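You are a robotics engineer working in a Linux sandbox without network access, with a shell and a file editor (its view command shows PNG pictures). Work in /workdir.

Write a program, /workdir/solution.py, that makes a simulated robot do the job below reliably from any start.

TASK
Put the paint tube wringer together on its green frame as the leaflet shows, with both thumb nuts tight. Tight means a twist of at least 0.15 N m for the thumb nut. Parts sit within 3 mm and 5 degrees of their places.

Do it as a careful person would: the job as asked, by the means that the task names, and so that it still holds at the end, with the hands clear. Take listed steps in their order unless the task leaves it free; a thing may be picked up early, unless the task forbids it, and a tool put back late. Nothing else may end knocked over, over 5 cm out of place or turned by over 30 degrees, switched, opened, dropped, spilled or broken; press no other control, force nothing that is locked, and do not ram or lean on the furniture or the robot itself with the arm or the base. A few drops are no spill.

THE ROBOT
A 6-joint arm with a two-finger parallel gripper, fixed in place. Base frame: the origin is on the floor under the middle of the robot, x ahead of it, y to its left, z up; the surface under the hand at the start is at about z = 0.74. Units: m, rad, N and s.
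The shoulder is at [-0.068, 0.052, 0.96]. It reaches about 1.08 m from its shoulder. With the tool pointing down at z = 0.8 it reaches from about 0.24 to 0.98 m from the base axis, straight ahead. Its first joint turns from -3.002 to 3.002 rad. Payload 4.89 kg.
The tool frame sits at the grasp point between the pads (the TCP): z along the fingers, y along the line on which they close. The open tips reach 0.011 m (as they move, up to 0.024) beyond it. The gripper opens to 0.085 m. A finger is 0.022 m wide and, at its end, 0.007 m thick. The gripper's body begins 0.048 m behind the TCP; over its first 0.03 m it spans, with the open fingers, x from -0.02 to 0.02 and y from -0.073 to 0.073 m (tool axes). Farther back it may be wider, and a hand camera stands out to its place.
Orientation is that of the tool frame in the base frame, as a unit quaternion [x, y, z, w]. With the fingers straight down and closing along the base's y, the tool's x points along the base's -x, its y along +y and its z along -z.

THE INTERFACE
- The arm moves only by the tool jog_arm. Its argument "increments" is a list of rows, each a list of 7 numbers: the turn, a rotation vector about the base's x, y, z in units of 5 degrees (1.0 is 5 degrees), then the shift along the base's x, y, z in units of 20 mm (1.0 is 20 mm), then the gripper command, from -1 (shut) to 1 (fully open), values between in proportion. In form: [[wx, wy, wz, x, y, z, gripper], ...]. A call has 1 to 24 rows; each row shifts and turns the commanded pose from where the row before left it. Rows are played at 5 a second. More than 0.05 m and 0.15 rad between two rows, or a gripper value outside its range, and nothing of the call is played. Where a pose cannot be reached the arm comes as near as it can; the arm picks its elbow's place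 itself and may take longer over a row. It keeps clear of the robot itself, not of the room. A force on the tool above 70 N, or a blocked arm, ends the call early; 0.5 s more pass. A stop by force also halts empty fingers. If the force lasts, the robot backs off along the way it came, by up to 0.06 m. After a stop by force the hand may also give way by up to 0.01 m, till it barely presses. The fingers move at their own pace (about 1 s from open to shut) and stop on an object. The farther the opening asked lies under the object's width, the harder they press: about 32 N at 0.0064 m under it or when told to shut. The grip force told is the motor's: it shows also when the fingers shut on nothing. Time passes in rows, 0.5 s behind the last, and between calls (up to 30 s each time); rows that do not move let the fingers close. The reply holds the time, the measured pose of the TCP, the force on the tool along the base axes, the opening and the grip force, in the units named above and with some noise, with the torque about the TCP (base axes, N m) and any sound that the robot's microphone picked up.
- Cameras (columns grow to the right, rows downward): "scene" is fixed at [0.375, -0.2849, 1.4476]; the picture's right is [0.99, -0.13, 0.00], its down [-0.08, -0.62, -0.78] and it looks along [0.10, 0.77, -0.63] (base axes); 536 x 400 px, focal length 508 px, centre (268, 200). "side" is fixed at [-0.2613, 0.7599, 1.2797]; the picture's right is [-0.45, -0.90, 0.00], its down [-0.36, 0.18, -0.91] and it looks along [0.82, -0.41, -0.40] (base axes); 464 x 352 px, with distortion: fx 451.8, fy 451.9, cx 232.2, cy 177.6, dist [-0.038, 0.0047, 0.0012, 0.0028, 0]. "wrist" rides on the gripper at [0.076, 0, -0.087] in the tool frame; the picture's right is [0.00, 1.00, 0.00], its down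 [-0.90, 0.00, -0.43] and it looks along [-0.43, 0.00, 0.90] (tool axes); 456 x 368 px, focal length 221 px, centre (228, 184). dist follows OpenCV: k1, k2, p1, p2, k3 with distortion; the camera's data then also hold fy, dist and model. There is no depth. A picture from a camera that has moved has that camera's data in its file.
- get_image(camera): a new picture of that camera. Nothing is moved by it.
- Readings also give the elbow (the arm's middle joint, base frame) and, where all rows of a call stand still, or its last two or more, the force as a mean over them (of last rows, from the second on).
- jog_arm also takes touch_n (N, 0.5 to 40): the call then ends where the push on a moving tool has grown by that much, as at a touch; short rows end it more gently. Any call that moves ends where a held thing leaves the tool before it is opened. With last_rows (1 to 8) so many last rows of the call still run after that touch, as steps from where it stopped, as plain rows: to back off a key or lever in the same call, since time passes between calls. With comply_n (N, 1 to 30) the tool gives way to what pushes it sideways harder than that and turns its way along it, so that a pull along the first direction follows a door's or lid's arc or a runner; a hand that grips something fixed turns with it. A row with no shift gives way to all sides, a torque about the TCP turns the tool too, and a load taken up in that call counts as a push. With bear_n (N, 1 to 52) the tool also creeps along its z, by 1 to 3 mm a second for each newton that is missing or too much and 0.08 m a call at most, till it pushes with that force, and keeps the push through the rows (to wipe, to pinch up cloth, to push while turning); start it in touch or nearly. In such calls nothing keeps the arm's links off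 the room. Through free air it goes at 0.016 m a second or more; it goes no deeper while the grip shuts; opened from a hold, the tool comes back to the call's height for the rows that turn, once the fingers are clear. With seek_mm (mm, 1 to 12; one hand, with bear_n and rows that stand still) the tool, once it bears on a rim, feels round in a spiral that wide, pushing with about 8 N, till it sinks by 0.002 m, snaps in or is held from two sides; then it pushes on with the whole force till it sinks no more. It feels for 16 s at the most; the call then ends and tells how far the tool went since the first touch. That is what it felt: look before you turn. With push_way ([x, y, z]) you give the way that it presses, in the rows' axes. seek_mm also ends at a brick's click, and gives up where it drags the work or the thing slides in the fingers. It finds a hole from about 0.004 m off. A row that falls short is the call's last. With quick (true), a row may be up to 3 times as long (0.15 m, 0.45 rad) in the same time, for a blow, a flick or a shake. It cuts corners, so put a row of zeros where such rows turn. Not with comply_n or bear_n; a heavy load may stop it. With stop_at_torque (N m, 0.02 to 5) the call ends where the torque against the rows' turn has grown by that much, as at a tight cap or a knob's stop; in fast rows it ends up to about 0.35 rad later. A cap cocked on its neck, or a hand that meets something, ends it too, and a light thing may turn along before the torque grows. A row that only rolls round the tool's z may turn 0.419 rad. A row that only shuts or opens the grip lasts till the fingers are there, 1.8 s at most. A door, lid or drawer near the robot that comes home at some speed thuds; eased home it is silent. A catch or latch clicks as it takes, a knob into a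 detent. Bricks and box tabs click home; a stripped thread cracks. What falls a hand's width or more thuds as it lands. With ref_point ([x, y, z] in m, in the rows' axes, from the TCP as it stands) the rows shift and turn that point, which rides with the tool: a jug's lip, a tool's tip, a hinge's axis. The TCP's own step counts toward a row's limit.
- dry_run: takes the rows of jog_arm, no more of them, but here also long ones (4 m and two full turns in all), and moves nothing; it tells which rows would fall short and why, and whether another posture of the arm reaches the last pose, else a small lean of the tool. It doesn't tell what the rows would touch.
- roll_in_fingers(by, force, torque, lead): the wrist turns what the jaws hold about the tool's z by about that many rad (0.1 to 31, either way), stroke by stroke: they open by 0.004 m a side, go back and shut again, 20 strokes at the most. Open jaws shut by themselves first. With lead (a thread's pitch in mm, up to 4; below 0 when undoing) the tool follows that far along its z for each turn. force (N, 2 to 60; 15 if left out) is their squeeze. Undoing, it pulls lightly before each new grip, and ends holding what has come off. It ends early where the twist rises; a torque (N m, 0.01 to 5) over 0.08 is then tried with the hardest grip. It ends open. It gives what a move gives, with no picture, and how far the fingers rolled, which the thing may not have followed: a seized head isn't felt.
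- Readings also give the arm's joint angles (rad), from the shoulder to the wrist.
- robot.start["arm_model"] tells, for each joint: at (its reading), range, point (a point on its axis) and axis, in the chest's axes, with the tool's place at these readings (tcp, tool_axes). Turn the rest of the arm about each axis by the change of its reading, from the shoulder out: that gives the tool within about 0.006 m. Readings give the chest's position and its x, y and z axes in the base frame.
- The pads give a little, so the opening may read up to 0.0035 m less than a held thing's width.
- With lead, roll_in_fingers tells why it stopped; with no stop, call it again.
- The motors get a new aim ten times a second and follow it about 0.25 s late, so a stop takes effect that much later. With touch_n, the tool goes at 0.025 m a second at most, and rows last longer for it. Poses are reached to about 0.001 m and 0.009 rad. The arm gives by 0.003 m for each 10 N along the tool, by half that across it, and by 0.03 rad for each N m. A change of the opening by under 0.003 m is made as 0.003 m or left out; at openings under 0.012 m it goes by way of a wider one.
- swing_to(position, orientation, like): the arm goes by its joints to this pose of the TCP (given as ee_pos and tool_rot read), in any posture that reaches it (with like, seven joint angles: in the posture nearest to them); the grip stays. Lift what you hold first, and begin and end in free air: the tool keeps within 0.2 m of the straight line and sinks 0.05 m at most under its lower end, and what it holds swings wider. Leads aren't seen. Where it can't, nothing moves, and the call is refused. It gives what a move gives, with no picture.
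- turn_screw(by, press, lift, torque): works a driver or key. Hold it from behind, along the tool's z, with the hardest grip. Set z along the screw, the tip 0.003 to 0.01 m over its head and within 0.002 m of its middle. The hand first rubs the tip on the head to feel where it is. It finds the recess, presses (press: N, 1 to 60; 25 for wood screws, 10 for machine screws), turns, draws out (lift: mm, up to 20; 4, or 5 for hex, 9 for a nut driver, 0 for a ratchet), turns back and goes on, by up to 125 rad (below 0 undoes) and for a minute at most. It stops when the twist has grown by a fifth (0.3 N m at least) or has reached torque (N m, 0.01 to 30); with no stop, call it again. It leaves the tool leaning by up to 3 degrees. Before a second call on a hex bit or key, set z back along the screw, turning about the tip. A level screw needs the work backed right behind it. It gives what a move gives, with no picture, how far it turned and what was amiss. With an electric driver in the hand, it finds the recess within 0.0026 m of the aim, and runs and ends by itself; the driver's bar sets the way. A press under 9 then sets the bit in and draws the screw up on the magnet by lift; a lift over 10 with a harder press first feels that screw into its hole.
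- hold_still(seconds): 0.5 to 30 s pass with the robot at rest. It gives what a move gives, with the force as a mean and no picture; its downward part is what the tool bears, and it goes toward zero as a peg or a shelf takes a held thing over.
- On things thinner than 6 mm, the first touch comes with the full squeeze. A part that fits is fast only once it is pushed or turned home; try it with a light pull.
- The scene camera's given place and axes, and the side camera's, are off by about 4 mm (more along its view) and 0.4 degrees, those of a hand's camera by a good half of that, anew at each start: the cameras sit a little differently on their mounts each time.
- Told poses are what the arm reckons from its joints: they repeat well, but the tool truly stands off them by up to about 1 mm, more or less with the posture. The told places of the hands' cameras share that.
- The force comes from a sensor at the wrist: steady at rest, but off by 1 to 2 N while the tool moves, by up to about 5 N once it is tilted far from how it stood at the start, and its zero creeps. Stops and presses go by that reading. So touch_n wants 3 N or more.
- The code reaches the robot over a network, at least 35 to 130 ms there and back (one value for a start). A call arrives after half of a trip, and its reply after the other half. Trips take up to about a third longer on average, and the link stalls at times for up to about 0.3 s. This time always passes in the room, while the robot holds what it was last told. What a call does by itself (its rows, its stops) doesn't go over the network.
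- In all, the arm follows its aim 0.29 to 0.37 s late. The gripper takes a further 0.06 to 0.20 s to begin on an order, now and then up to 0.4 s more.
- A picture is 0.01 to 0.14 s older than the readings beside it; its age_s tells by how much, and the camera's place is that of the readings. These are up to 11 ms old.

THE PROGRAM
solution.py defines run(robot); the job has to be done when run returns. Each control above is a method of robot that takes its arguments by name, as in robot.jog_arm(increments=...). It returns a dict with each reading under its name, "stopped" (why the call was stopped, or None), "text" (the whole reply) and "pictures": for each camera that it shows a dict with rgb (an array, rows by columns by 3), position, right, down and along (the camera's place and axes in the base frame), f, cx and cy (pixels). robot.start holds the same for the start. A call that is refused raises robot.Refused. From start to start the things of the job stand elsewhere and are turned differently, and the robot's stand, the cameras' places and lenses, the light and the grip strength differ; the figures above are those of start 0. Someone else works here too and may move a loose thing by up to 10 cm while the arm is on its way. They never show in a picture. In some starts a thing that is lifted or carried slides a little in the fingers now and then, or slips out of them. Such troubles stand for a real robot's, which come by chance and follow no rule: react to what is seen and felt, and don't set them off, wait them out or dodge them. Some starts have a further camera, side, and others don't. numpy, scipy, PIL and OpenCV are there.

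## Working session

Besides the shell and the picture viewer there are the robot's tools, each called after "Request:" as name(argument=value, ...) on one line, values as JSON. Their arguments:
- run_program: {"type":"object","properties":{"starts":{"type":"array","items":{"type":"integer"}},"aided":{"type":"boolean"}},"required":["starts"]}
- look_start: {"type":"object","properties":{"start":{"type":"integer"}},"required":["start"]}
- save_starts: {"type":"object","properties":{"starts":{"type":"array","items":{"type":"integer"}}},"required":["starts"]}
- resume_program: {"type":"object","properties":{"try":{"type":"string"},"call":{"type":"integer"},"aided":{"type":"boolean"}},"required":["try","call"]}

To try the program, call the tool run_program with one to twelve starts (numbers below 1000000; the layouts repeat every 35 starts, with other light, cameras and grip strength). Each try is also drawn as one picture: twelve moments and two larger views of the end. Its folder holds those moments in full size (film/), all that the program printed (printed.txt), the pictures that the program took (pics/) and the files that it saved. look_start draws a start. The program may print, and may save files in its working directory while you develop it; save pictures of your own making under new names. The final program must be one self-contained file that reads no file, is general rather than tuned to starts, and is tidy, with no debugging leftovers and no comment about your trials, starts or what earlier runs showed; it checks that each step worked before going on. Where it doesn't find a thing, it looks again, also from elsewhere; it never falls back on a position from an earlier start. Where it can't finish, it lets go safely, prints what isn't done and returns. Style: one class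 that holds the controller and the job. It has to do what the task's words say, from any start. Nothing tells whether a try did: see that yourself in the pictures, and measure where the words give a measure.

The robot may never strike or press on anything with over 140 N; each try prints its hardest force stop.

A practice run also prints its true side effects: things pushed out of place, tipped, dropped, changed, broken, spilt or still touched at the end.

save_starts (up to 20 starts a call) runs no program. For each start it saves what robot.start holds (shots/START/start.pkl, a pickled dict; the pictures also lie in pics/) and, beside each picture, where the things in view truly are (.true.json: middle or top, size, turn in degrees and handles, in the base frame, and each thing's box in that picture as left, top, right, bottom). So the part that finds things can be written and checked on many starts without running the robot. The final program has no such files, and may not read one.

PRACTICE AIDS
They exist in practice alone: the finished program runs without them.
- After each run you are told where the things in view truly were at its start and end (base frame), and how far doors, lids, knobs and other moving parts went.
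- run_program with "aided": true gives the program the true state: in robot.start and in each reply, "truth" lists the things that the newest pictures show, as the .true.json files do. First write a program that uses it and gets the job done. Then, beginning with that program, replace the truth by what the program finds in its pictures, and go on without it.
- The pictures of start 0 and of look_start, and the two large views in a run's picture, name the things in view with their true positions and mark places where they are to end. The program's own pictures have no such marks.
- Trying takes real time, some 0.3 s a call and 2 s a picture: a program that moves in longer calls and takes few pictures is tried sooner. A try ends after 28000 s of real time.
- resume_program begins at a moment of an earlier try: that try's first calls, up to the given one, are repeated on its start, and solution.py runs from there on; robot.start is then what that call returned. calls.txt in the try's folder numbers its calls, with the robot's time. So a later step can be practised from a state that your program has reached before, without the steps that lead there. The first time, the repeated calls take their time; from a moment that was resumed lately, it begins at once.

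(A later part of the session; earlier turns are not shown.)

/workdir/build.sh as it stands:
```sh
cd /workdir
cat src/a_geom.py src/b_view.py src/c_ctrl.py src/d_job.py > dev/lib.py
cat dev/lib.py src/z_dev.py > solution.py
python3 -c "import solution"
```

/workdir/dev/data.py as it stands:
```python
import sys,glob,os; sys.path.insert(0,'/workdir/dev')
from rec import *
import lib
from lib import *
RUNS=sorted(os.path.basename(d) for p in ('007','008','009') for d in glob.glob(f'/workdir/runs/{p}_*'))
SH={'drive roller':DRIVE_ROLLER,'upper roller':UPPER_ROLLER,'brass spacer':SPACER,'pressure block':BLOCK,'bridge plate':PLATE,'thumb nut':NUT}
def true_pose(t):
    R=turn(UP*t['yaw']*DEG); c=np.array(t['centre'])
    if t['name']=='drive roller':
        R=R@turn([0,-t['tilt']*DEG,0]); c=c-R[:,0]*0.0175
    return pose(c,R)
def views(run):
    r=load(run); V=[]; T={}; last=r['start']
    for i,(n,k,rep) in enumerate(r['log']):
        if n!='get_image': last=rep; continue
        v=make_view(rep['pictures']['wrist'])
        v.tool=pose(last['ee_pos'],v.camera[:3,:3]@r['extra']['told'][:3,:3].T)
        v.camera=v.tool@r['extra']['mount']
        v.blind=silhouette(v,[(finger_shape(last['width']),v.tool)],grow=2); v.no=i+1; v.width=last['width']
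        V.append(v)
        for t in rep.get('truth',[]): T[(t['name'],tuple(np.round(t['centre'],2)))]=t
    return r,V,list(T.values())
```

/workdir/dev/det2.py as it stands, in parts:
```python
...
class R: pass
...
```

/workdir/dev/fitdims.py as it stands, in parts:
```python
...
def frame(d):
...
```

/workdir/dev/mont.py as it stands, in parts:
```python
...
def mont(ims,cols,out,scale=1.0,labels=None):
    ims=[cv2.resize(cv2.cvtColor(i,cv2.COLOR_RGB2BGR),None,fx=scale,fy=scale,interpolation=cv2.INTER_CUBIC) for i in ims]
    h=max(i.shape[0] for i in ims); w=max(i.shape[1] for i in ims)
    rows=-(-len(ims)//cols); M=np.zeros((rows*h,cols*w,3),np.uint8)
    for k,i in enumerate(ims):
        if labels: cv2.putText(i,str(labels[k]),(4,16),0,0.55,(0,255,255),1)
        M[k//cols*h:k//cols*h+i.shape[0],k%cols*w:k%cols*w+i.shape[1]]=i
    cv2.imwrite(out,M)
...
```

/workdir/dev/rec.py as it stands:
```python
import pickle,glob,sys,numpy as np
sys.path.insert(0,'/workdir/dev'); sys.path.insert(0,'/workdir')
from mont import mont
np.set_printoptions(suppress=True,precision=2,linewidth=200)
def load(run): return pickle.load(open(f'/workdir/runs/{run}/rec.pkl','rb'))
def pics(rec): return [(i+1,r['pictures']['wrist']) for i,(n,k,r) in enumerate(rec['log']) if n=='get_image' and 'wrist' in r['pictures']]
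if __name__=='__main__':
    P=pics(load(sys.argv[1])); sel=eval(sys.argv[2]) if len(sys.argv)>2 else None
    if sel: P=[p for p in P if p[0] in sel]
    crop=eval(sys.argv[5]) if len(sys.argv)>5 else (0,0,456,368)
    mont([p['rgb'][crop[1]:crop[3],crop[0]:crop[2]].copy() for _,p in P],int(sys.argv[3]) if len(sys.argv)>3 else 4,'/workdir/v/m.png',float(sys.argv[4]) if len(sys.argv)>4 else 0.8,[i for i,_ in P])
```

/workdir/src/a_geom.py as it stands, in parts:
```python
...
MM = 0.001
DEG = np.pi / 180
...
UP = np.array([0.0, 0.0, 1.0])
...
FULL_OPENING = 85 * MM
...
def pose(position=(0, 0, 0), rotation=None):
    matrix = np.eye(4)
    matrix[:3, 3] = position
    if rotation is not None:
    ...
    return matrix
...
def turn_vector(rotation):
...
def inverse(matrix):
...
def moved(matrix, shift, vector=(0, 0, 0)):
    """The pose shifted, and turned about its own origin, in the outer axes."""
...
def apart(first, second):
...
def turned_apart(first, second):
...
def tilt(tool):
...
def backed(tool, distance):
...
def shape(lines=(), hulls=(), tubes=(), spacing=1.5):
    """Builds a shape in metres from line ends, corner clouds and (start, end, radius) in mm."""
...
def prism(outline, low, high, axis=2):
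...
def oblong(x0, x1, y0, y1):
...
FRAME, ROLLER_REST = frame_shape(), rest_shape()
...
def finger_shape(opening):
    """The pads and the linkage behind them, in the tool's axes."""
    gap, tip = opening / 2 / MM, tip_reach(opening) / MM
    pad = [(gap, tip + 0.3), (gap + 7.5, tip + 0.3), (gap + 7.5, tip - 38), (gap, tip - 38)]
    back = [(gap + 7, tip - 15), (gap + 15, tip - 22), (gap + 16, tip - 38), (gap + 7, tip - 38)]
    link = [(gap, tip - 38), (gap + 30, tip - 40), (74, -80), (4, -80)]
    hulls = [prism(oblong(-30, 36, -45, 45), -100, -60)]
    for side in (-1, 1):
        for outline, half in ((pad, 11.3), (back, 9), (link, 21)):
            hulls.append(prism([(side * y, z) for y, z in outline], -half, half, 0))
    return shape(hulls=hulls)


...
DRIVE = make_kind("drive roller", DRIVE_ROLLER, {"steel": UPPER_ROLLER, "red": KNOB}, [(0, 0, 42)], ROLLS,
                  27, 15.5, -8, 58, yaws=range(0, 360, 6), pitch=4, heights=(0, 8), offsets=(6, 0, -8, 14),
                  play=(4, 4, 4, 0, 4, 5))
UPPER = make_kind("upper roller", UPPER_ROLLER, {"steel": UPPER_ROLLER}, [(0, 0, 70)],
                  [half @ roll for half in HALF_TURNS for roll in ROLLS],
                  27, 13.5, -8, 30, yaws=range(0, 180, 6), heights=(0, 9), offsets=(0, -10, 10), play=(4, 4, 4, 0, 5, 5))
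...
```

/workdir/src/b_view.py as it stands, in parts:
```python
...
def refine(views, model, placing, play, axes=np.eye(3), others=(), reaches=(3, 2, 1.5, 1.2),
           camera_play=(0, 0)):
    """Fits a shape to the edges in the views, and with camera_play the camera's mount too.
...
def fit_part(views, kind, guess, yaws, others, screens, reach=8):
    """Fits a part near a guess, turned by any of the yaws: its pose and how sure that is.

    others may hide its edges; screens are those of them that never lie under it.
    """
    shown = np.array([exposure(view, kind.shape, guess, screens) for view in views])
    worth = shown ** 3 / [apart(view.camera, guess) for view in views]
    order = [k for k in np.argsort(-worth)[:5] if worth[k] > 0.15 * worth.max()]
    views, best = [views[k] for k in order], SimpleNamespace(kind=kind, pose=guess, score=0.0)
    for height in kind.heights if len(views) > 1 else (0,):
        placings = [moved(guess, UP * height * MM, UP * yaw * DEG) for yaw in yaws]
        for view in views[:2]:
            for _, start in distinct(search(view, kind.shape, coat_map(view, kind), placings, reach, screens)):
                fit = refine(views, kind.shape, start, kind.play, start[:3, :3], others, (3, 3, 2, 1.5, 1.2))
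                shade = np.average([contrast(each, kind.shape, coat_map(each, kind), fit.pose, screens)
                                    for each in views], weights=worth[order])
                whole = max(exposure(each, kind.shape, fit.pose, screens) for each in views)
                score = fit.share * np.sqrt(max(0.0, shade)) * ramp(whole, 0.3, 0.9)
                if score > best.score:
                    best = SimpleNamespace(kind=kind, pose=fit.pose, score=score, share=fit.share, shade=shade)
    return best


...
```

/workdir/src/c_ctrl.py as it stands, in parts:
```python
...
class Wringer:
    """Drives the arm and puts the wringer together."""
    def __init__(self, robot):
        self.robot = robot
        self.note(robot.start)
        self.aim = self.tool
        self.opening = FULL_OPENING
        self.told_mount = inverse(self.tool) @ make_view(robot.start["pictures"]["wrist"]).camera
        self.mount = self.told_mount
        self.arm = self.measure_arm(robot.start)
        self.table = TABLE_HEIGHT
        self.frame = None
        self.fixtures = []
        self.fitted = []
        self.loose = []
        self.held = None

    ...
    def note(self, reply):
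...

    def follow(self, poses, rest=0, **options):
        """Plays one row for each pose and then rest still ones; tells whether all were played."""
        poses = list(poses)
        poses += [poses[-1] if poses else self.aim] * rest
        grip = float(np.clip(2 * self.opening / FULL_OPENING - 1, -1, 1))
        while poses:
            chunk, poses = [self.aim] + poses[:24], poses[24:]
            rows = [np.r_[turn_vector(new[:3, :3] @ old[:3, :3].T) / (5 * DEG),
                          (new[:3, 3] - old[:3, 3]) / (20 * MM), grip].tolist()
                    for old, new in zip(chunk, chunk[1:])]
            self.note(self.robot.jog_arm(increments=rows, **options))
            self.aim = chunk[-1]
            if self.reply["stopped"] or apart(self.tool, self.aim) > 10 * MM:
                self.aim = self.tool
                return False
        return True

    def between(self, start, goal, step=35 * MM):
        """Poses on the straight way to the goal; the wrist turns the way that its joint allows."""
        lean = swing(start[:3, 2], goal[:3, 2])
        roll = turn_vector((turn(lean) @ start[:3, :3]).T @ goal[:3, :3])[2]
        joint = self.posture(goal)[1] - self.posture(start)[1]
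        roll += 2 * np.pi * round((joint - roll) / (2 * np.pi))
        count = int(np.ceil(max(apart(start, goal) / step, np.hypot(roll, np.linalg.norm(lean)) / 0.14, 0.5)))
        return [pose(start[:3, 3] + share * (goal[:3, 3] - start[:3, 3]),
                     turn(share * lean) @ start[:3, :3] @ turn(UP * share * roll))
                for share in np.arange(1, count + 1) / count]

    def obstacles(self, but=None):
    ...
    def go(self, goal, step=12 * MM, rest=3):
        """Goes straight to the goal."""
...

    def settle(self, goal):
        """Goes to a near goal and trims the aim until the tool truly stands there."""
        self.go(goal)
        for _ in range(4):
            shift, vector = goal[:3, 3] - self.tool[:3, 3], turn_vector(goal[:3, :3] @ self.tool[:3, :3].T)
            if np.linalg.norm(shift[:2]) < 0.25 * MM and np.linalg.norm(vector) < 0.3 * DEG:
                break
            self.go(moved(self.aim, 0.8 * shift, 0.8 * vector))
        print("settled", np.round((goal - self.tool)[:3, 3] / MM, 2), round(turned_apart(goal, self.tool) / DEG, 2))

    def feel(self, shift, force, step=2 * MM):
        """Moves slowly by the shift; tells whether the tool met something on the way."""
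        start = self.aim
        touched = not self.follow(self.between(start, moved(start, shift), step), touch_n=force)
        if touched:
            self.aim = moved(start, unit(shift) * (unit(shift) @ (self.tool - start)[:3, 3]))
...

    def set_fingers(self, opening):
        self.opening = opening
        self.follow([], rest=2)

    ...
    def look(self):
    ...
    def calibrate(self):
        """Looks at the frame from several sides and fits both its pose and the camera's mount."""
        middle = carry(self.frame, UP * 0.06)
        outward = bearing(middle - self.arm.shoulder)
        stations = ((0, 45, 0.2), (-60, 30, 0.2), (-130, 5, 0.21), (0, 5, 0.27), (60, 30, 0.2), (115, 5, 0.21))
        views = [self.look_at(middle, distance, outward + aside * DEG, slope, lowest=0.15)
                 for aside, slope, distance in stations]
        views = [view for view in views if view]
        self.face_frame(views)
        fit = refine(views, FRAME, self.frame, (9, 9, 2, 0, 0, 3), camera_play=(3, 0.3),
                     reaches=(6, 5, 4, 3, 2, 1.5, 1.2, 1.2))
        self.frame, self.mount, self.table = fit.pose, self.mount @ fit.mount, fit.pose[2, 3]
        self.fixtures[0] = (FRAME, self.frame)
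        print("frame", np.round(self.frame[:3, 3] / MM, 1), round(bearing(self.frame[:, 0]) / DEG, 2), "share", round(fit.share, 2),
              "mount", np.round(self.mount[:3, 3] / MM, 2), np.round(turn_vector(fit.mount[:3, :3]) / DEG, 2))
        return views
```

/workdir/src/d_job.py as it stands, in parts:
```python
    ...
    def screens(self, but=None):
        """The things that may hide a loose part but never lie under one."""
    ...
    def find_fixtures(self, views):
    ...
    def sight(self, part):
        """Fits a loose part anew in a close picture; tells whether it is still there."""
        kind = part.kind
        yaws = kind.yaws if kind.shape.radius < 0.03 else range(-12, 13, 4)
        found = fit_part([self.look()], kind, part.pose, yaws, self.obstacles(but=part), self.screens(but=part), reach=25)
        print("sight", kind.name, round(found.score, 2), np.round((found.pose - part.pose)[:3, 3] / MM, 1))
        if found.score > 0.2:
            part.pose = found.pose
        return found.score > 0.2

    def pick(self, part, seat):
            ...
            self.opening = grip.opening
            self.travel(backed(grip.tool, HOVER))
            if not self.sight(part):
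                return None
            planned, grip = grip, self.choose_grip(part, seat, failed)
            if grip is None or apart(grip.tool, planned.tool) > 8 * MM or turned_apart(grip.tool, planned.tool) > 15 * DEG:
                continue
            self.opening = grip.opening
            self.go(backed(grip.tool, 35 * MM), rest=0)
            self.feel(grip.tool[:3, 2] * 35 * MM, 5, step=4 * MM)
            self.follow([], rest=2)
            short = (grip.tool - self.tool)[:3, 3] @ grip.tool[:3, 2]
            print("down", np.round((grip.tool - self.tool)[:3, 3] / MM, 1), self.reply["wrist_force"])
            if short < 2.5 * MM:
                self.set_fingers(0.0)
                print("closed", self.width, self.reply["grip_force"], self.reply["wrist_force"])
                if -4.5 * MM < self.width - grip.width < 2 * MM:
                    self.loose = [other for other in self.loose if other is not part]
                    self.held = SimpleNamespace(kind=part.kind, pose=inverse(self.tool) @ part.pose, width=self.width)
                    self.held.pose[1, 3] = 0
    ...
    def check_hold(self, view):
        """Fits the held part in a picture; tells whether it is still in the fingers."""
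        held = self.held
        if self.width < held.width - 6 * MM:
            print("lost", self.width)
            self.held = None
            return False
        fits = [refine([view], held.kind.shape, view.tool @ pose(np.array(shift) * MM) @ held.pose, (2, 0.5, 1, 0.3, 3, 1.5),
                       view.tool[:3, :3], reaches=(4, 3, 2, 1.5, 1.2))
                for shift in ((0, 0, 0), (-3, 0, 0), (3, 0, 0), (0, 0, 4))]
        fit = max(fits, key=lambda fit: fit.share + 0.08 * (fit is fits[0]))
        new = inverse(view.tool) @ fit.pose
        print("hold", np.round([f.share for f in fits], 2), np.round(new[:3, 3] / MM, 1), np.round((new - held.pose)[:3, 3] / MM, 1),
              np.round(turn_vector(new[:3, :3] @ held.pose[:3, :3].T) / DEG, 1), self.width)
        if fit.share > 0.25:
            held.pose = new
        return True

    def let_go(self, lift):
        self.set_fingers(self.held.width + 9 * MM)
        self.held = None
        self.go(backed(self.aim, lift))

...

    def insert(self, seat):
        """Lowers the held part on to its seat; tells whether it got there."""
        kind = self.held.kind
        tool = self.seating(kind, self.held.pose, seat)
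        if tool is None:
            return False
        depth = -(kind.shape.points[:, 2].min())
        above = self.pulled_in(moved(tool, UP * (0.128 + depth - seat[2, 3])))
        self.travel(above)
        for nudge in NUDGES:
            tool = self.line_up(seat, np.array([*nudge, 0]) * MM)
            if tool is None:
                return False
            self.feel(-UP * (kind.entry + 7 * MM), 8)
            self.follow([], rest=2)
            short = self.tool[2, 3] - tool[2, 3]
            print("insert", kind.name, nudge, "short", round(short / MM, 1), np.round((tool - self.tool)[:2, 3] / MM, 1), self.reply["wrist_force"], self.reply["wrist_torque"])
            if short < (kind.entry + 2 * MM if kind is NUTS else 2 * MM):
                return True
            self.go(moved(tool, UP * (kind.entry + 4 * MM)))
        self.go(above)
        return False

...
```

View /workdir/runs/010_start0/film.png

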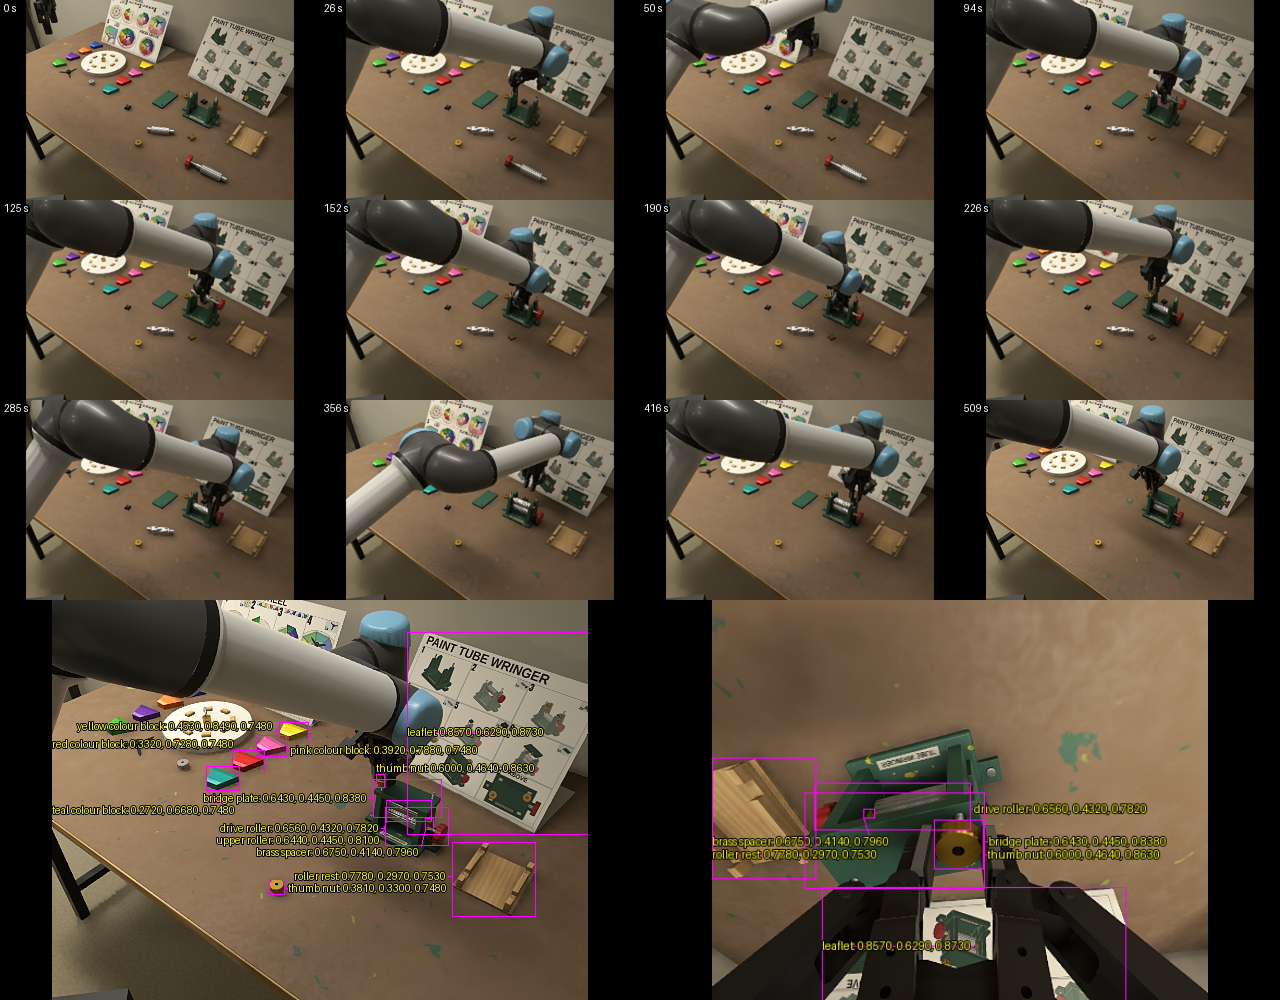

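```bash
cd /workdir/dev; cat > inhand.py <<'EOF'
from data import *
run=sys.argv[1]; nos=eval(sys.argv[2])
r,V,T=views(run); out=[];lab=[]
for v in V:
    if v.no not in nos: continue
    tr=[t for t in r['log'][v.no-1][2]['truth'] if t['name'] in SH]
    t=min(tr,key=lambda t:np.linalg.norm(t['centre']-v.tool[:3,3])); P=true_pose(t)
    print(v.no,t['name'],np.round((inverse(v.tool)@P)[:3,3]/MM,1),t['tilt'],round(tilt(v.tool)/DEG,1))
    z=3; im=np.uint8(v.image).copy()
    e=v.blind&~(cv2.erode(np.uint8(v.blind),np.ones((3,3)))>0); im[e]=(255,0,255)
    im=cv2.resize(im,None,fx=z,fy=z,interpolation=cv2.INTER_CUBIC)
    out.append(im[z*130:,z*138:z*318].copy()); lab.append(v.no)
mont(out,4,'../v/m.png',0.8,lab)
EOF
python3 inhand.py 010_start0 "[35,38,49,59,71,93,113,122,166,174,206,214,238,262,280,288]"
python3 - <<'EOF'
from data import *
r=load('010_start0'); p=np.array(r['start']['ee_pos']); o=[]
for i,(n,k,rep) in enumerate(r['log'][:58]):
    if n=='jog_arm':
        p=p+np.array(k['increments'])[:,3:6].sum(0)*0.02
        o.append('%d %s%s'%(i+1,np.round((p-rep['ee_pos'])/MM,1),' '+rep['text'][:60] if 'reach' in rep['text'] else ''))
print('; '.join(o))
for i in (57,130,295): print(r['log'][i-1][2]['text'][:420])
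EOF
```

```text
35 drive roller [-9.4  0.1 13. ] 10 7.5
38 drive roller [-9.5 -0.1 15. ] 9 1.9
49 drive roller [-9.3  0.4 15.4] 9 2.3
59 drive roller [-8.6 -0.4 16.7] 13 1.7
71 drive roller [-9.8 -0.1 13.8] 11 8.2
93 drive roller [-9.1 -0.2 13.2] 11 14.3
113 brass spacer [-1.8 -0.6 24.5] 0 0.2
122 brass spacer [-2.   0.4 24.4] 6 5.4
166 upper roller [-2.1 -0.2 12.9] 9 0.0
174 upper roller [-1.6 -0.  13.3] 9 1.0
206 pressure block [ 0.5 -0.3 23.8] 0 0.2
214 pressure block [ 0.8 -0.1 23.4] 5 5.2
238 pressure block [ 0.8 -0.6 24.4] 3 3.2
262 bridge plate [ 1.7  0.2 15.7] 0 0.2
280 thumb nut [ 0.1 -0.2 20.3] 0 0.1
288 thumb nut [ 0.1 -0.  21. ] 5 4.7
1 [ 0.8  0.5 -1. ]; 2 [ 0.8  0.4 -1. ]; 4 [ 1.  -0.2 -0. ]; 6 [-0.4 -0.5 -0.1]; 8 [ 0.7 -0.4 -0.5]; 10 [ 1.1 -0.7  0.3]; 12 [ 0.8 -0.9  0.3]; 14 [ 0.7 -0.4  0.3]; 16 [ 0.6 -1.3  1. ]; 18 [ 1.2 -0.8  0.4]; 20 [-0.1 -1.1  0.7]; 22 [-0.1 -0.9  1. ]; 24 [ 0.8 -0.7  1.1]; 26 [ 0.1 -1.3  1.1]; 28 [ 1.  -2.5  0.7]; 30 [ 0.8 -1.7  0.6]; 31 [ 0.5 -2.3  1.1]; 32 [ 0.7 -2.2  1.2]; 33 [ 0.6 -2.2  1.2]; 34 [ 1.3 -1.9  1. ]; 36 [ 2.2 -3.2  2.2]; 37 [ 2.1 -3.1  2.1]; 39 [ 2.1 -2.8  1.7]; 40 [ 1.7 -3.2  1.9]; 41 [ 1.8 -3.9  1.9]; 42 [ 2.  -3.3  1.4]; 43 [ 2.2 -3.3  1.7]; 45 [ 2.  -3.5  1.9]; 46 [ 1.8 -3.8  2.2]; 47 [ 2.1 -3.7  1.9]; 48 [ 2.2 -3.7  1.8]; 50 [ 1.9 -3.2  1.7]; 51 [ 1.6 -3.5  1.5]; 52 [ 1.9 -3.2  2.1]; 53 [ 2.  -3.1  2. ]; 54 [ 2.2 -3.1  1.6]; 55 [ 1.9 -3.7  2.2]; 56 [ 1.6 -3.3 -6.9]; 57 [ 1.6 -3.3 -6.9]; 58 [ 2.1 -2.7 -6.3]
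time_s: 120.8
ee_pos: [0.6488, 0.4404, 0.7995]
tool_rot: [0.925, -0.38, 0.011, 0.005]
wrist_force: [0.0, 0.1, 0.3]
mean force: [0.02, 0.08, 0.4]
wrist_torque: [-0.05, 0.0, 0.0]
width: 0.0264
grip_force: 31.7
joint angles: [0.466, 0.78, 0.0, 1.391, 2.178, 1.593, -1.895]
elbow: [0.3239, 0.1409, 1.2619]
joints allow a turn about the tool's z of: [4.887, -1.047]
chest position: [0.0, 0.0002, 0.96]
chest axes: [[1.0, 0.0,
time_s: 244.9
ee_pos: [0.6118, 0.4779, 0.8206]
tool_rot: [-0.382, 0.923, -0.022, -0.048]
wrist_force: [3.6, 2.7, 2.5]
mean force: [3.36, 2.55, 3.15]
wrist_torque: [0.09, -0.04, 0.06]
width: 0.0187
grip_force: 32.0
joint angles: [0.539, 0.785, 0.0, 1.288, 1.97, 1.6, -0.244]
elbow: [0.314, 0.16, 1.26]
joints allow a turn about the tool's z of: [3.316, -2.793]
chest position: [0.0, 0.0002, 0.96]
chest axes: [[1.0, 0.0, 
time_s: 508.5
ee_pos: [0.5982, 0.4636, 0.8832]
tool_rot: [-0.26, 0.964, 0.013, 0.045]
wrist_force: [0.4, -0.2, -0.8]
mean force: [0.26, -0.27, -0.7]
wrist_torque: [0.02, 0.07, -0.01]
width: 0.026
grip_force: 32.0
joint angles: [0.52, 0.592, 0.0, 1.508, 2.194, 1.569, -0.007]
elbow: [0.2619, 0.124, 1.3129]
joints allow a turn about the tool's z of: [2.967, -2.967]
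chest position: [0.0, 0.0002, 0.96]
chest axes: [[1.0, 
```

View /workdir/v/m.png

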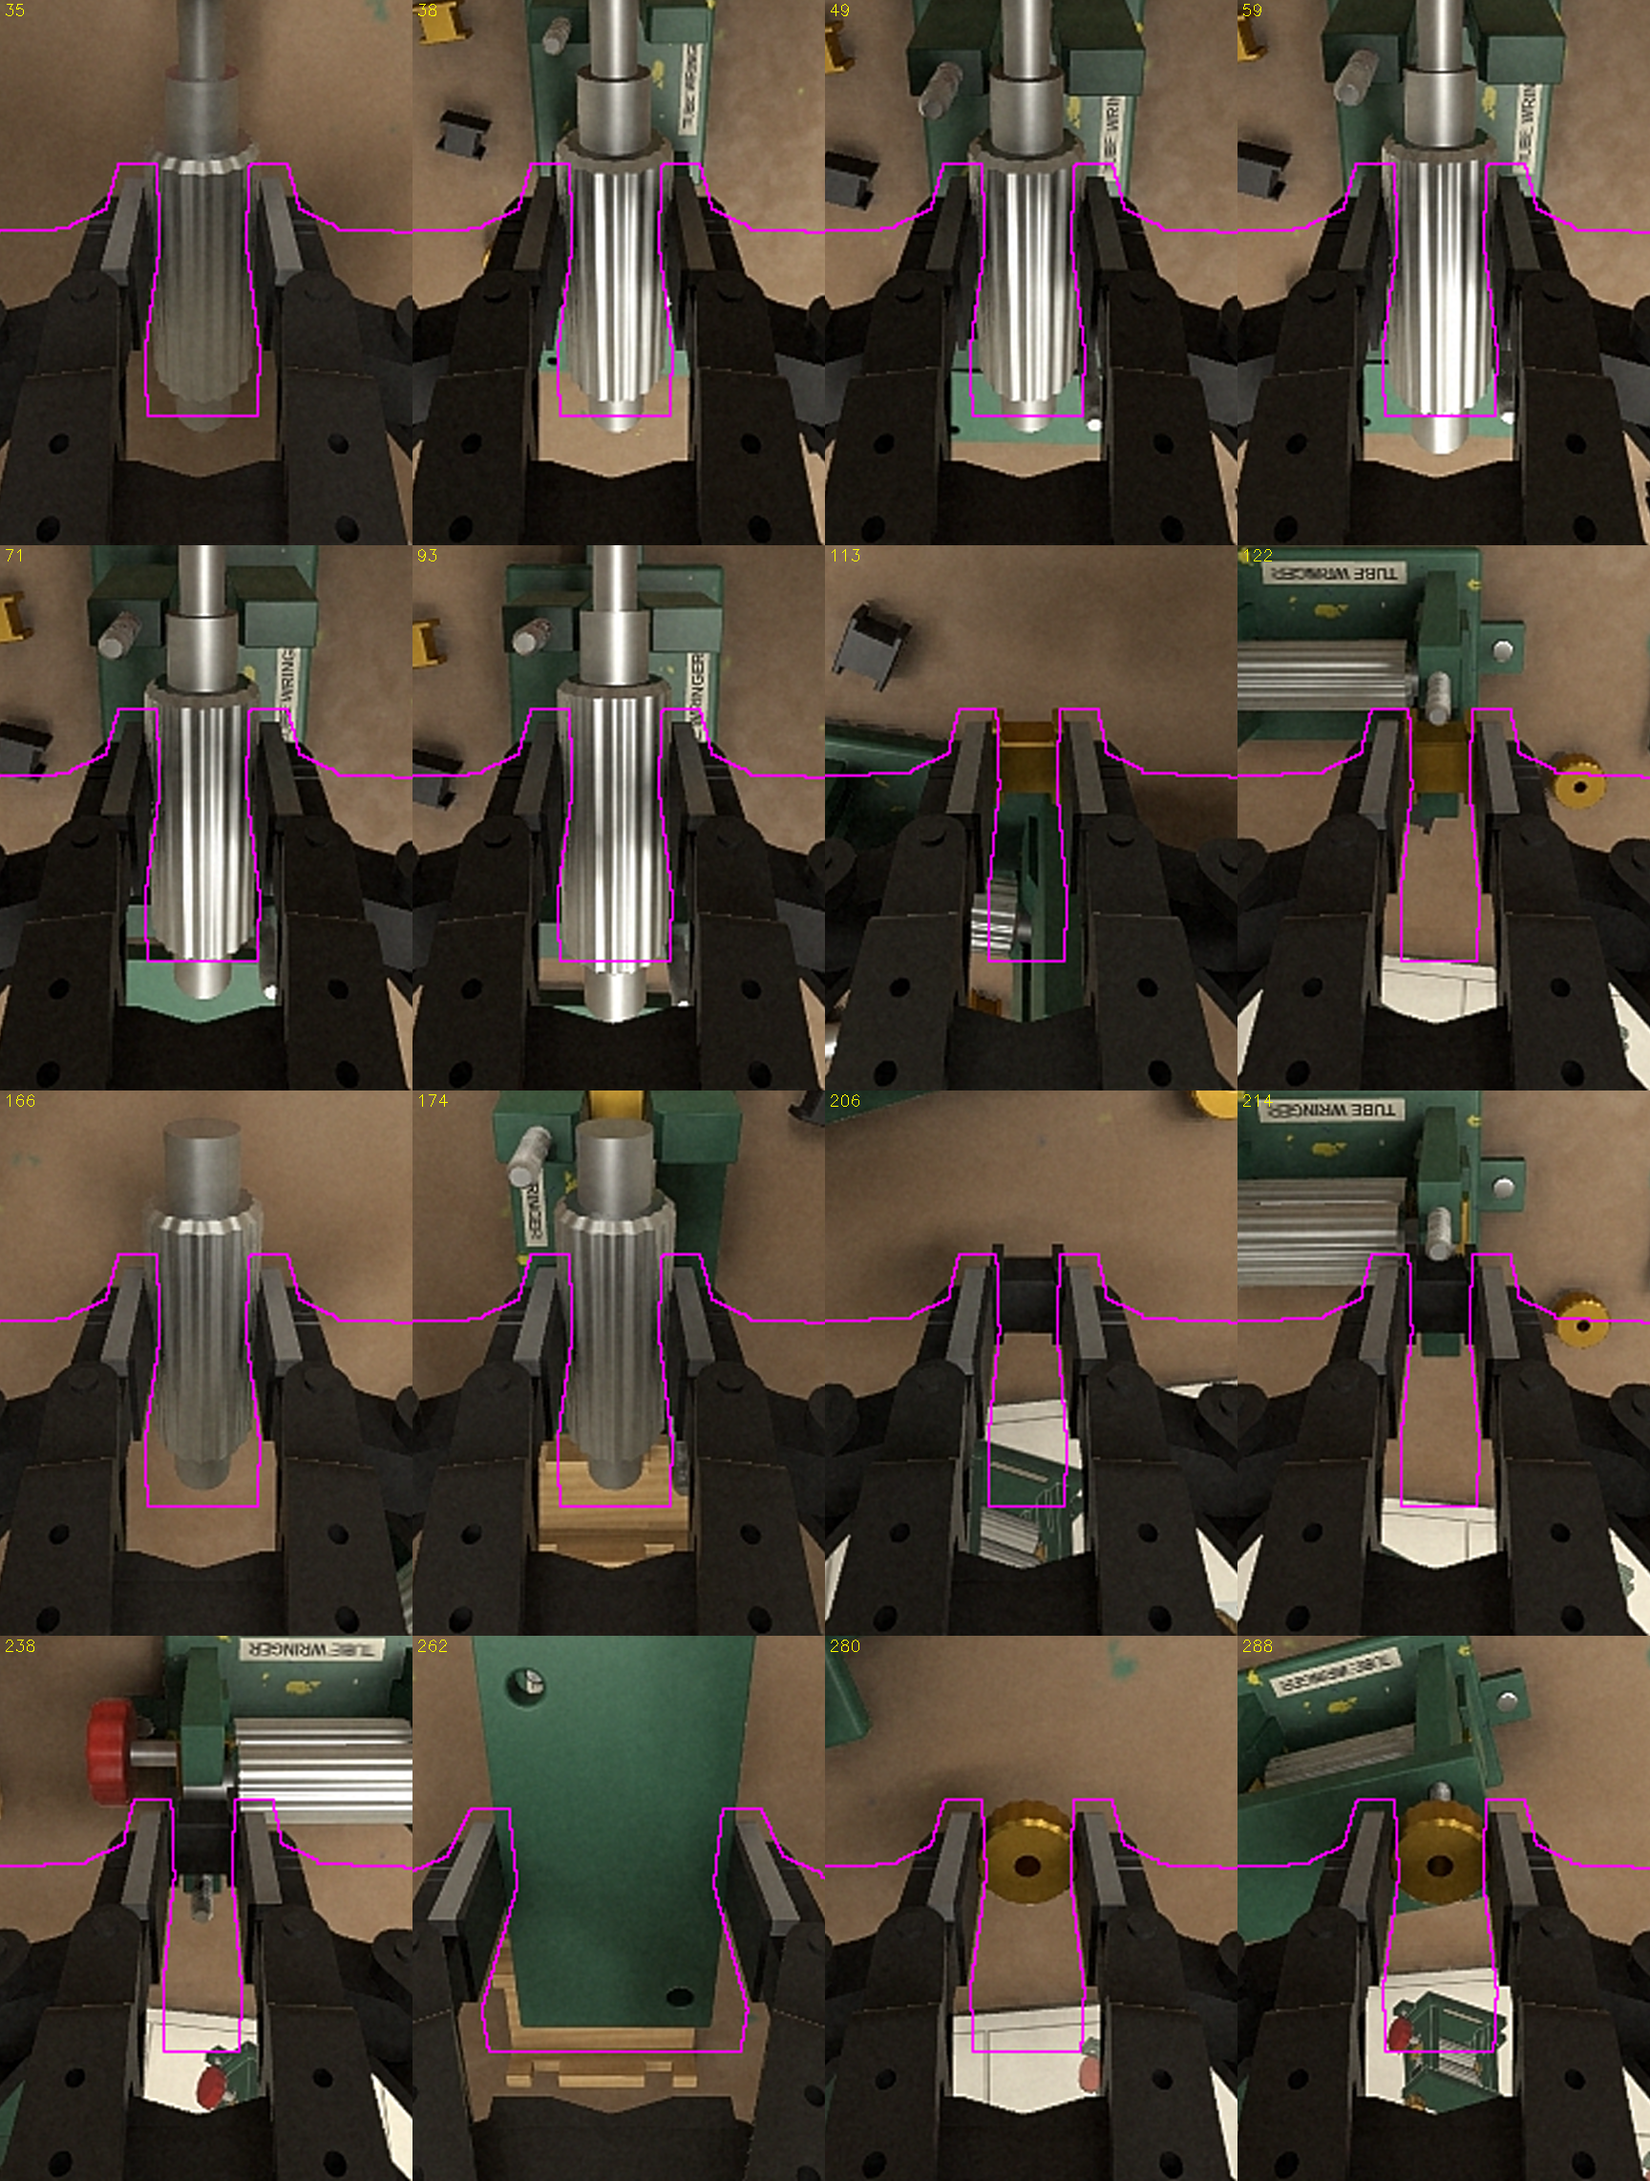

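```bash
cd /workdir && python3 - <<'EOF'
s=open('src/a_geom.py').read()
s=s.replace("hulls = [prism(oblong(-30, 36, -45, 45), -100, -60)]","hulls = [prism(oblong(-30, 33, -45, 45), -100, -61.5)]")
s=s.replace("link = [(gap, tip - 38), (gap + 30, tip - 40), (74, -80), (4, -80)]","link = [(gap, tip - 38), (gap + 30, tip - 40), (74, -80), (6, -80)]")
open('src/a_geom.py','w').write(s)

s=open('src/c_ctrl.py').read()
s=s.replace('''        self.fixtures[0] = (FRAME, self.frame)
''','''        self.fixtures[0] = (FRAME, self.frame)
        for view in views:
            view.camera = view.tool @ self.mount
''')
a=s.index('    def follow'); b=s.index('    def between')
s=s[:a]+'''    def follow(self, poses, rest=0, **options):
        """Plays one row for each pose and then rest still ones; tells whether all were played."""
        poses = [self.tool] + list(poses)
        poses += poses[-1:] * rest
        grip = float(np.clip(2 * self.opening / FULL_OPENING - 1, -1, 1))
        rows = [np.r_[turn_vector(new[:3, :3] @ old[:3, :3].T) / (5 * DEG),
                      (new[:3, 3] - old[:3, 3]) / (20 * MM), grip].tolist()
                for old, new in zip(poses, poses[1:])]
        for first in range(0, len(rows), 24):
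            self.note(self.robot.jog_arm(increments=rows[first:first + 24], **options))
            if self.reply["stopped"] or apart(self.tool, poses[min(first + 24, len(rows))]) > 10 * MM:
                return False
        return True

'''+s[b:]
a=s.index('    def settle'); b=s.index('    def set_fingers')
s=s[:a]+'''    def settle(self, goal):
        """Goes to a near goal and trims the small lag of the joints."""
        self.go(goal)
        for _ in range(6):
            skew = turned_apart(goal, self.tool) > 0.6 * DEG
            if np.linalg.norm((goal - self.tool)[:2, 3]) < 0.35 * MM and not skew:
                break
            self.go(goal if skew else moved(self.tool, 0.8 * (goal - self.tool)[:3, 3]), rest=2)
        print("settled", np.round((goal - self.tool)[:3, 3] / MM, 2), round(turned_apart(goal, self.tool) / DEG, 2))

    def feel(self, shift, force, step=2 * MM):
        """Moves slowly by the shift; tells whether the tool met something on the way."""
        return not self.follow(self.between(self.tool, moved(self.tool, shift), step), touch_n=force)

'''+s[b:]
s=s.replace("        self.aim = self.tool\n","").replace("self.aim","self.tool")
open('src/c_ctrl.py','w').write(s)

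s=open('src/d_job.py').read()
s=s.replace("self.aim","self.tool")
s=s.replace('''        found = fit_part([self.look()], kind, part.pose, yaws, self.obstacles(but=part), self.screens(but=part), reach=25)
''','''        found = fit_part([self.look()], kind, part.pose, yaws, self.obstacles(but=part), self.screens(but=part), reach=25)
''')
s=s.replace('''            self.go(backed(grip.tool, 35 * MM), rest=0)
            self.feel(grip.tool[:3, 2] * 35 * MM, 5, step=4 * MM)
            self.follow([], rest=2)
''','''            self.go(backed(grip.tool, 35 * MM), rest=2)
            self.feel((grip.tool - self.tool)[:3, 3], 5, step=4 * MM)
''')
a=s.index('        fits = [refine([view], held.kind.shape'); b=s.index('    def let_go')
s=s[:a]+'''        large = held.kind.shape.radius > 0.03
        fit = refine([view], held.kind.shape, view.tool @ held.pose, (2, 0.5, 0.3 if large else 0.05, 0, 0.5 * large, 0.5),
                     view.tool[:3, :3], reaches=(4, 3, 2, 1.5, 1.2))
        new = inverse(view.tool) @ fit.pose
        print("hold", round(fit.share, 2), np.round(new[:3, 3] / MM, 1), np.round((new - held.pose)[:3, 3] / MM, 1),
              np.round(turn_vector(new[:3, :3] @ held.pose[:3, :3].T) / DEG, 1), self.width)
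        if fit.share > 0.25:
            held.pose = new
        return True

'''+s[b:]
s=s.replace('''            self.feel(-UP * (kind.entry + 7 * MM), 8)
            self.follow([], rest=2)
            short = self.tool[2, 3] - tool[2, 3]
''','''            short = self.press(tool)
''')
s=s.replace('''    def insert(self, seat):''','''    def press(self, tool):
        """Feels down towards the tool's seat pose till it goes no deeper; gives how far it falls short."""
        for _ in range(4):
            before = self.tool[2, 3]
            touched = self.feel(UP * (tool[2, 3] - 3 * MM - before), 8)
            print("  press", touched, round((self.tool[2, 3] - tool[2, 3]) / MM, 1), self.reply["stopped"])
            if not touched or self.tool[2, 3] - tool[2, 3] < 1.5 * MM or before - self.tool[2, 3] < 0.7 * MM:
                break
        return self.tool[2, 3] - tool[2, 3]

    def insert(self, seat):''')
open('src/d_job.py','w').write(s)

s=open('src/b_view.py').read()
s=s.replace('''    for height in kind.heights if len(views) > 1 else (0,):
''','''    play = np.array(kind.play) * (1 if len(views) > 1 else (1, 1, 0.1, 0, 0.1, 1))
    for height in kind.heights if len(views) > 1 else (0,):
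''').replace("start, kind.play, start","start, play, start")
open('src/b_view.py','w').write(s)
EOF
sh build.sh; cd dev; cat > det3.py <<'EOF'
from det2 import *
cv2.setNumThreads(1)
for run in RUNS[int(sys.argv[1])::2]:
    r,V,T=views(run); ro=R(); ro.start=r['start']; j=Wringer(ro); j.frame=r['extra']['frame']; j.table=j.frame[2,3]; j.finds=[]
    j.find_fixtures(V); o=[]
    for kind in (DRIVE,UPPER):
        t=[t for t in T if t['name']==kind.name][0]; t=dict(t,tilt=4 if t['centre'][2]<0.76 else 0)
        f=fit_part(V,kind,moved(true_pose(t),UP*(j.table-0.74)),(0,),j.fixtures,j.screens())
        o.append('%s true z %d fit z %.1f pitch %.1f s %.2f'%(kind.name[:2],t['centre'][2]*1000-740,(f.pose[2,3]-j.table)/MM,np.arcsin(f.pose[2,0])/DEG,f.score))
    print(run[9:],' | '.join(o))
EOF
export OMP_NUM_THREADS=1; python3 det3.py 0 > o0.txt & python3 det3.py 1 > o1.txt; wait; cat o0.txt o1.txt
```

```text
0 dr true z 17 fit z 14.8 pitch 3.5 s 0.53 | up true z 13 fit z 13.4 pitch 0.4 s 0.54
1 dr true z 17 fit z 15.7 pitch 3.4 s 0.52 | up true z 13 fit z 8.0 pitch -2.5 s 0.28
12 dr true z 17 fit z 15.0 pitch 5.1 s 0.44 | up true z 13 fit z 13.5 pitch -0.9 s 0.55
14 dr true z 17 fit z 15.8 pitch 3.2 s 0.54 | up true z 13 fit z 13.1 pitch -0.1 s 0.55
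2 dr true z 17 fit z 15.8 pitch 3.9 s 0.47 | up true z 13 fit z 12.6 pitch -0.2 s 0.56
5 dr true z 17 fit z 15.0 pitch 4.5 s 0.59 | up true z 23 fit z 22.3 pitch -1.4 s 0.54
7 dr true z 17 fit z 15.4 pitch 3.6 s 0.52 | up true z 13 fit z 14.3 pitch -1.1 s 0.44
16 dr true z 17 fit z 16.0 pitch 3.2 s 0.58 | up true z 13 fit z 12.7 pitch -0.6 s 0.50
20 dr true z 17 fit z 13.5 pitch 4.3 s 0.47 | up true z 23 fit z 23.2 pitch 0.1 s 0.49
23 dr true z 17 fit z 15.8 pitch 3.9 s 0.58 | up true z 13 fit z 13.1 pitch -0.0 s 0.56
26 dr true z 17 fit z 15.2 pitch 2.8 s 0.57 | up true z 23 fit z 23.5 pitch -0.5 s 0.46
30 dr true z 17 fit z 15.5 pitch 3.4 s 0.54 | up true z 23 fit z 23.0 pitch -1.0 s 0.57
32 dr true z 24 fit z 23.3 pitch 0.1 s 0.52 | up true z 17 fit z 17.0 pitch -7.0 s 0.58
27 dr true z 17 fit z 13.8 pitch 5.3 s 0.58 | up true z 14 fit z 13.2 pitch 0.2 s 0.55
10 dr true z 24 fit z 23.0 pitch -0.5 s 0.44 | up true z 23 fit z 22.6 pitch 0.6 s 0.43
13 dr true z 17 fit z 14.4 pitch 4.5 s 0.58 | up true z 13 fit z 13.3 pitch 0.3 s 0.61
15 dr true z 17 fit z 15.3 pitch 3.9 s 0.50 | up true z 14 fit z 14.5 pitch 2.0 s 0.48
3 dr true z 17 fit z 14.9 pitch 5.3 s 0.58 | up true z 13 fit z 14.0 pitch 0.3 s 0.58
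6 dr true z 17 fit z 11.8 pitch 5.5 s 0.47 | up true z 13 fit z 14.6 pitch 2.1 s 0.47
9 dr true z 17 fit z 15.4 pitch 3.4 s 0.57 | up true z 13 fit z 12.2 pitch 0.0 s 0.50
18 dr true z 24 fit z 25.0 pitch -1.2 s 0.46 | up true z 13 fit z 12.1 pitch -1.6 s 0.55
21 dr true z 17 fit z 15.4 pitch 3.5 s 0.56 | up true z 13 fit z 12.6 pitch -1.4 s 0.61
24 dr true z 17 fit z 15.2 pitch 4.3 s 0.54 | up true z 23 fit z 22.9 pitch -0.1 s 0.48
28 dr true z 17 fit z 14.6 pitch 4.5 s 0.65 | up true z 13 fit z 13.6 pitch -0.7 s 0.52
31 dr true z 17 fit z 15.4 pitch 4.4 s 0.59 | up true z 16 fit z 14.5 pitch 2.7 s 0.60
33 dr true z 17 fit z 15.1 pitch 3.3 s 0.53 | up true z 13 fit z 11.9 pitch -1.5 s 0.59
```

Request:
run_program(starts=[0], aided=true)

```text
start 0: the program ran to its end; ended at 1067 s after 614 calls; force stops 0; side effects: wr nut1 is still touched; picture: runs/011_start0/film.png
truly, at the start (base frame, m): drive roller middle [0.588, 0.182, 0.757], turned 142.0 degrees; upper roller middle [0.468, 0.379, 0.753], turned 164.0 degrees; brass spacer middle [0.578, 0.332, 0.746], turned -65.0 degrees; pressure block middle [0.679, 0.527, 0.747], turned 119.0 degrees; brass spacer middle [0.724, 0.487, 0.746], turned 143.0 degrees; pressure block middle [0.351, 0.534, 0.747], turned -35.0 degrees; bridge plate middle [0.517, 0.571, 0.745], turned -137.0 degrees; thumb nut middle [0.381, 0.33, 0.748], turned 84.0 degrees; thumb nut middle [0.612, 0.571, 0.748], turned 122.0 degrees; teal colour block middle [0.272, 0.668, 0.748], turned -39.0 degrees; knurled knob middle [0.187, 0.739, 0.748], turned -45.0 degrees
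truly, at the end (base frame, m): drive roller middle [0.655, 0.433, 0.782], turned -45.0 degrees; upper roller middle [0.643, 0.445, 0.81], turned 135.0 degrees; brass spacer middle [0.675, 0.414, 0.796], turned -45.0 degrees; pressure block middle [0.612, 0.477, 0.825], turned 135.0 degrees; brass spacer middle [0.611, 0.478, 0.796], turned -45.0 degrees; pressure block middle [0.676, 0.414, 0.825], turned -45.0 degrees; bridge plate middle [0.644, 0.446, 0.838], turned 135.0 degrees; thumb nut middle [0.381, 0.33, 0.748], turned 84.0 degrees; thumb nut middle [0.599, 0.465, 0.857], turned 123.0 degrees; roller rest middle [0.778, 0.297, 0.753], turned -45.0 degrees; leaflet middle [0.857, 0.629, 0.873], turned -53.0 degrees; red colour block middle [0.332, 0.728, 0.748], turned -39.0 degrees; pink colour block middle [0.392, 0.788, 0.748], turned -52.0 degrees; teal colour block middle [0.272, 0.668, 0.748], turned -39.0 degrees; yellow colour block middle [0.453, 0.849, 0.748], turned -42.0 degrees
```

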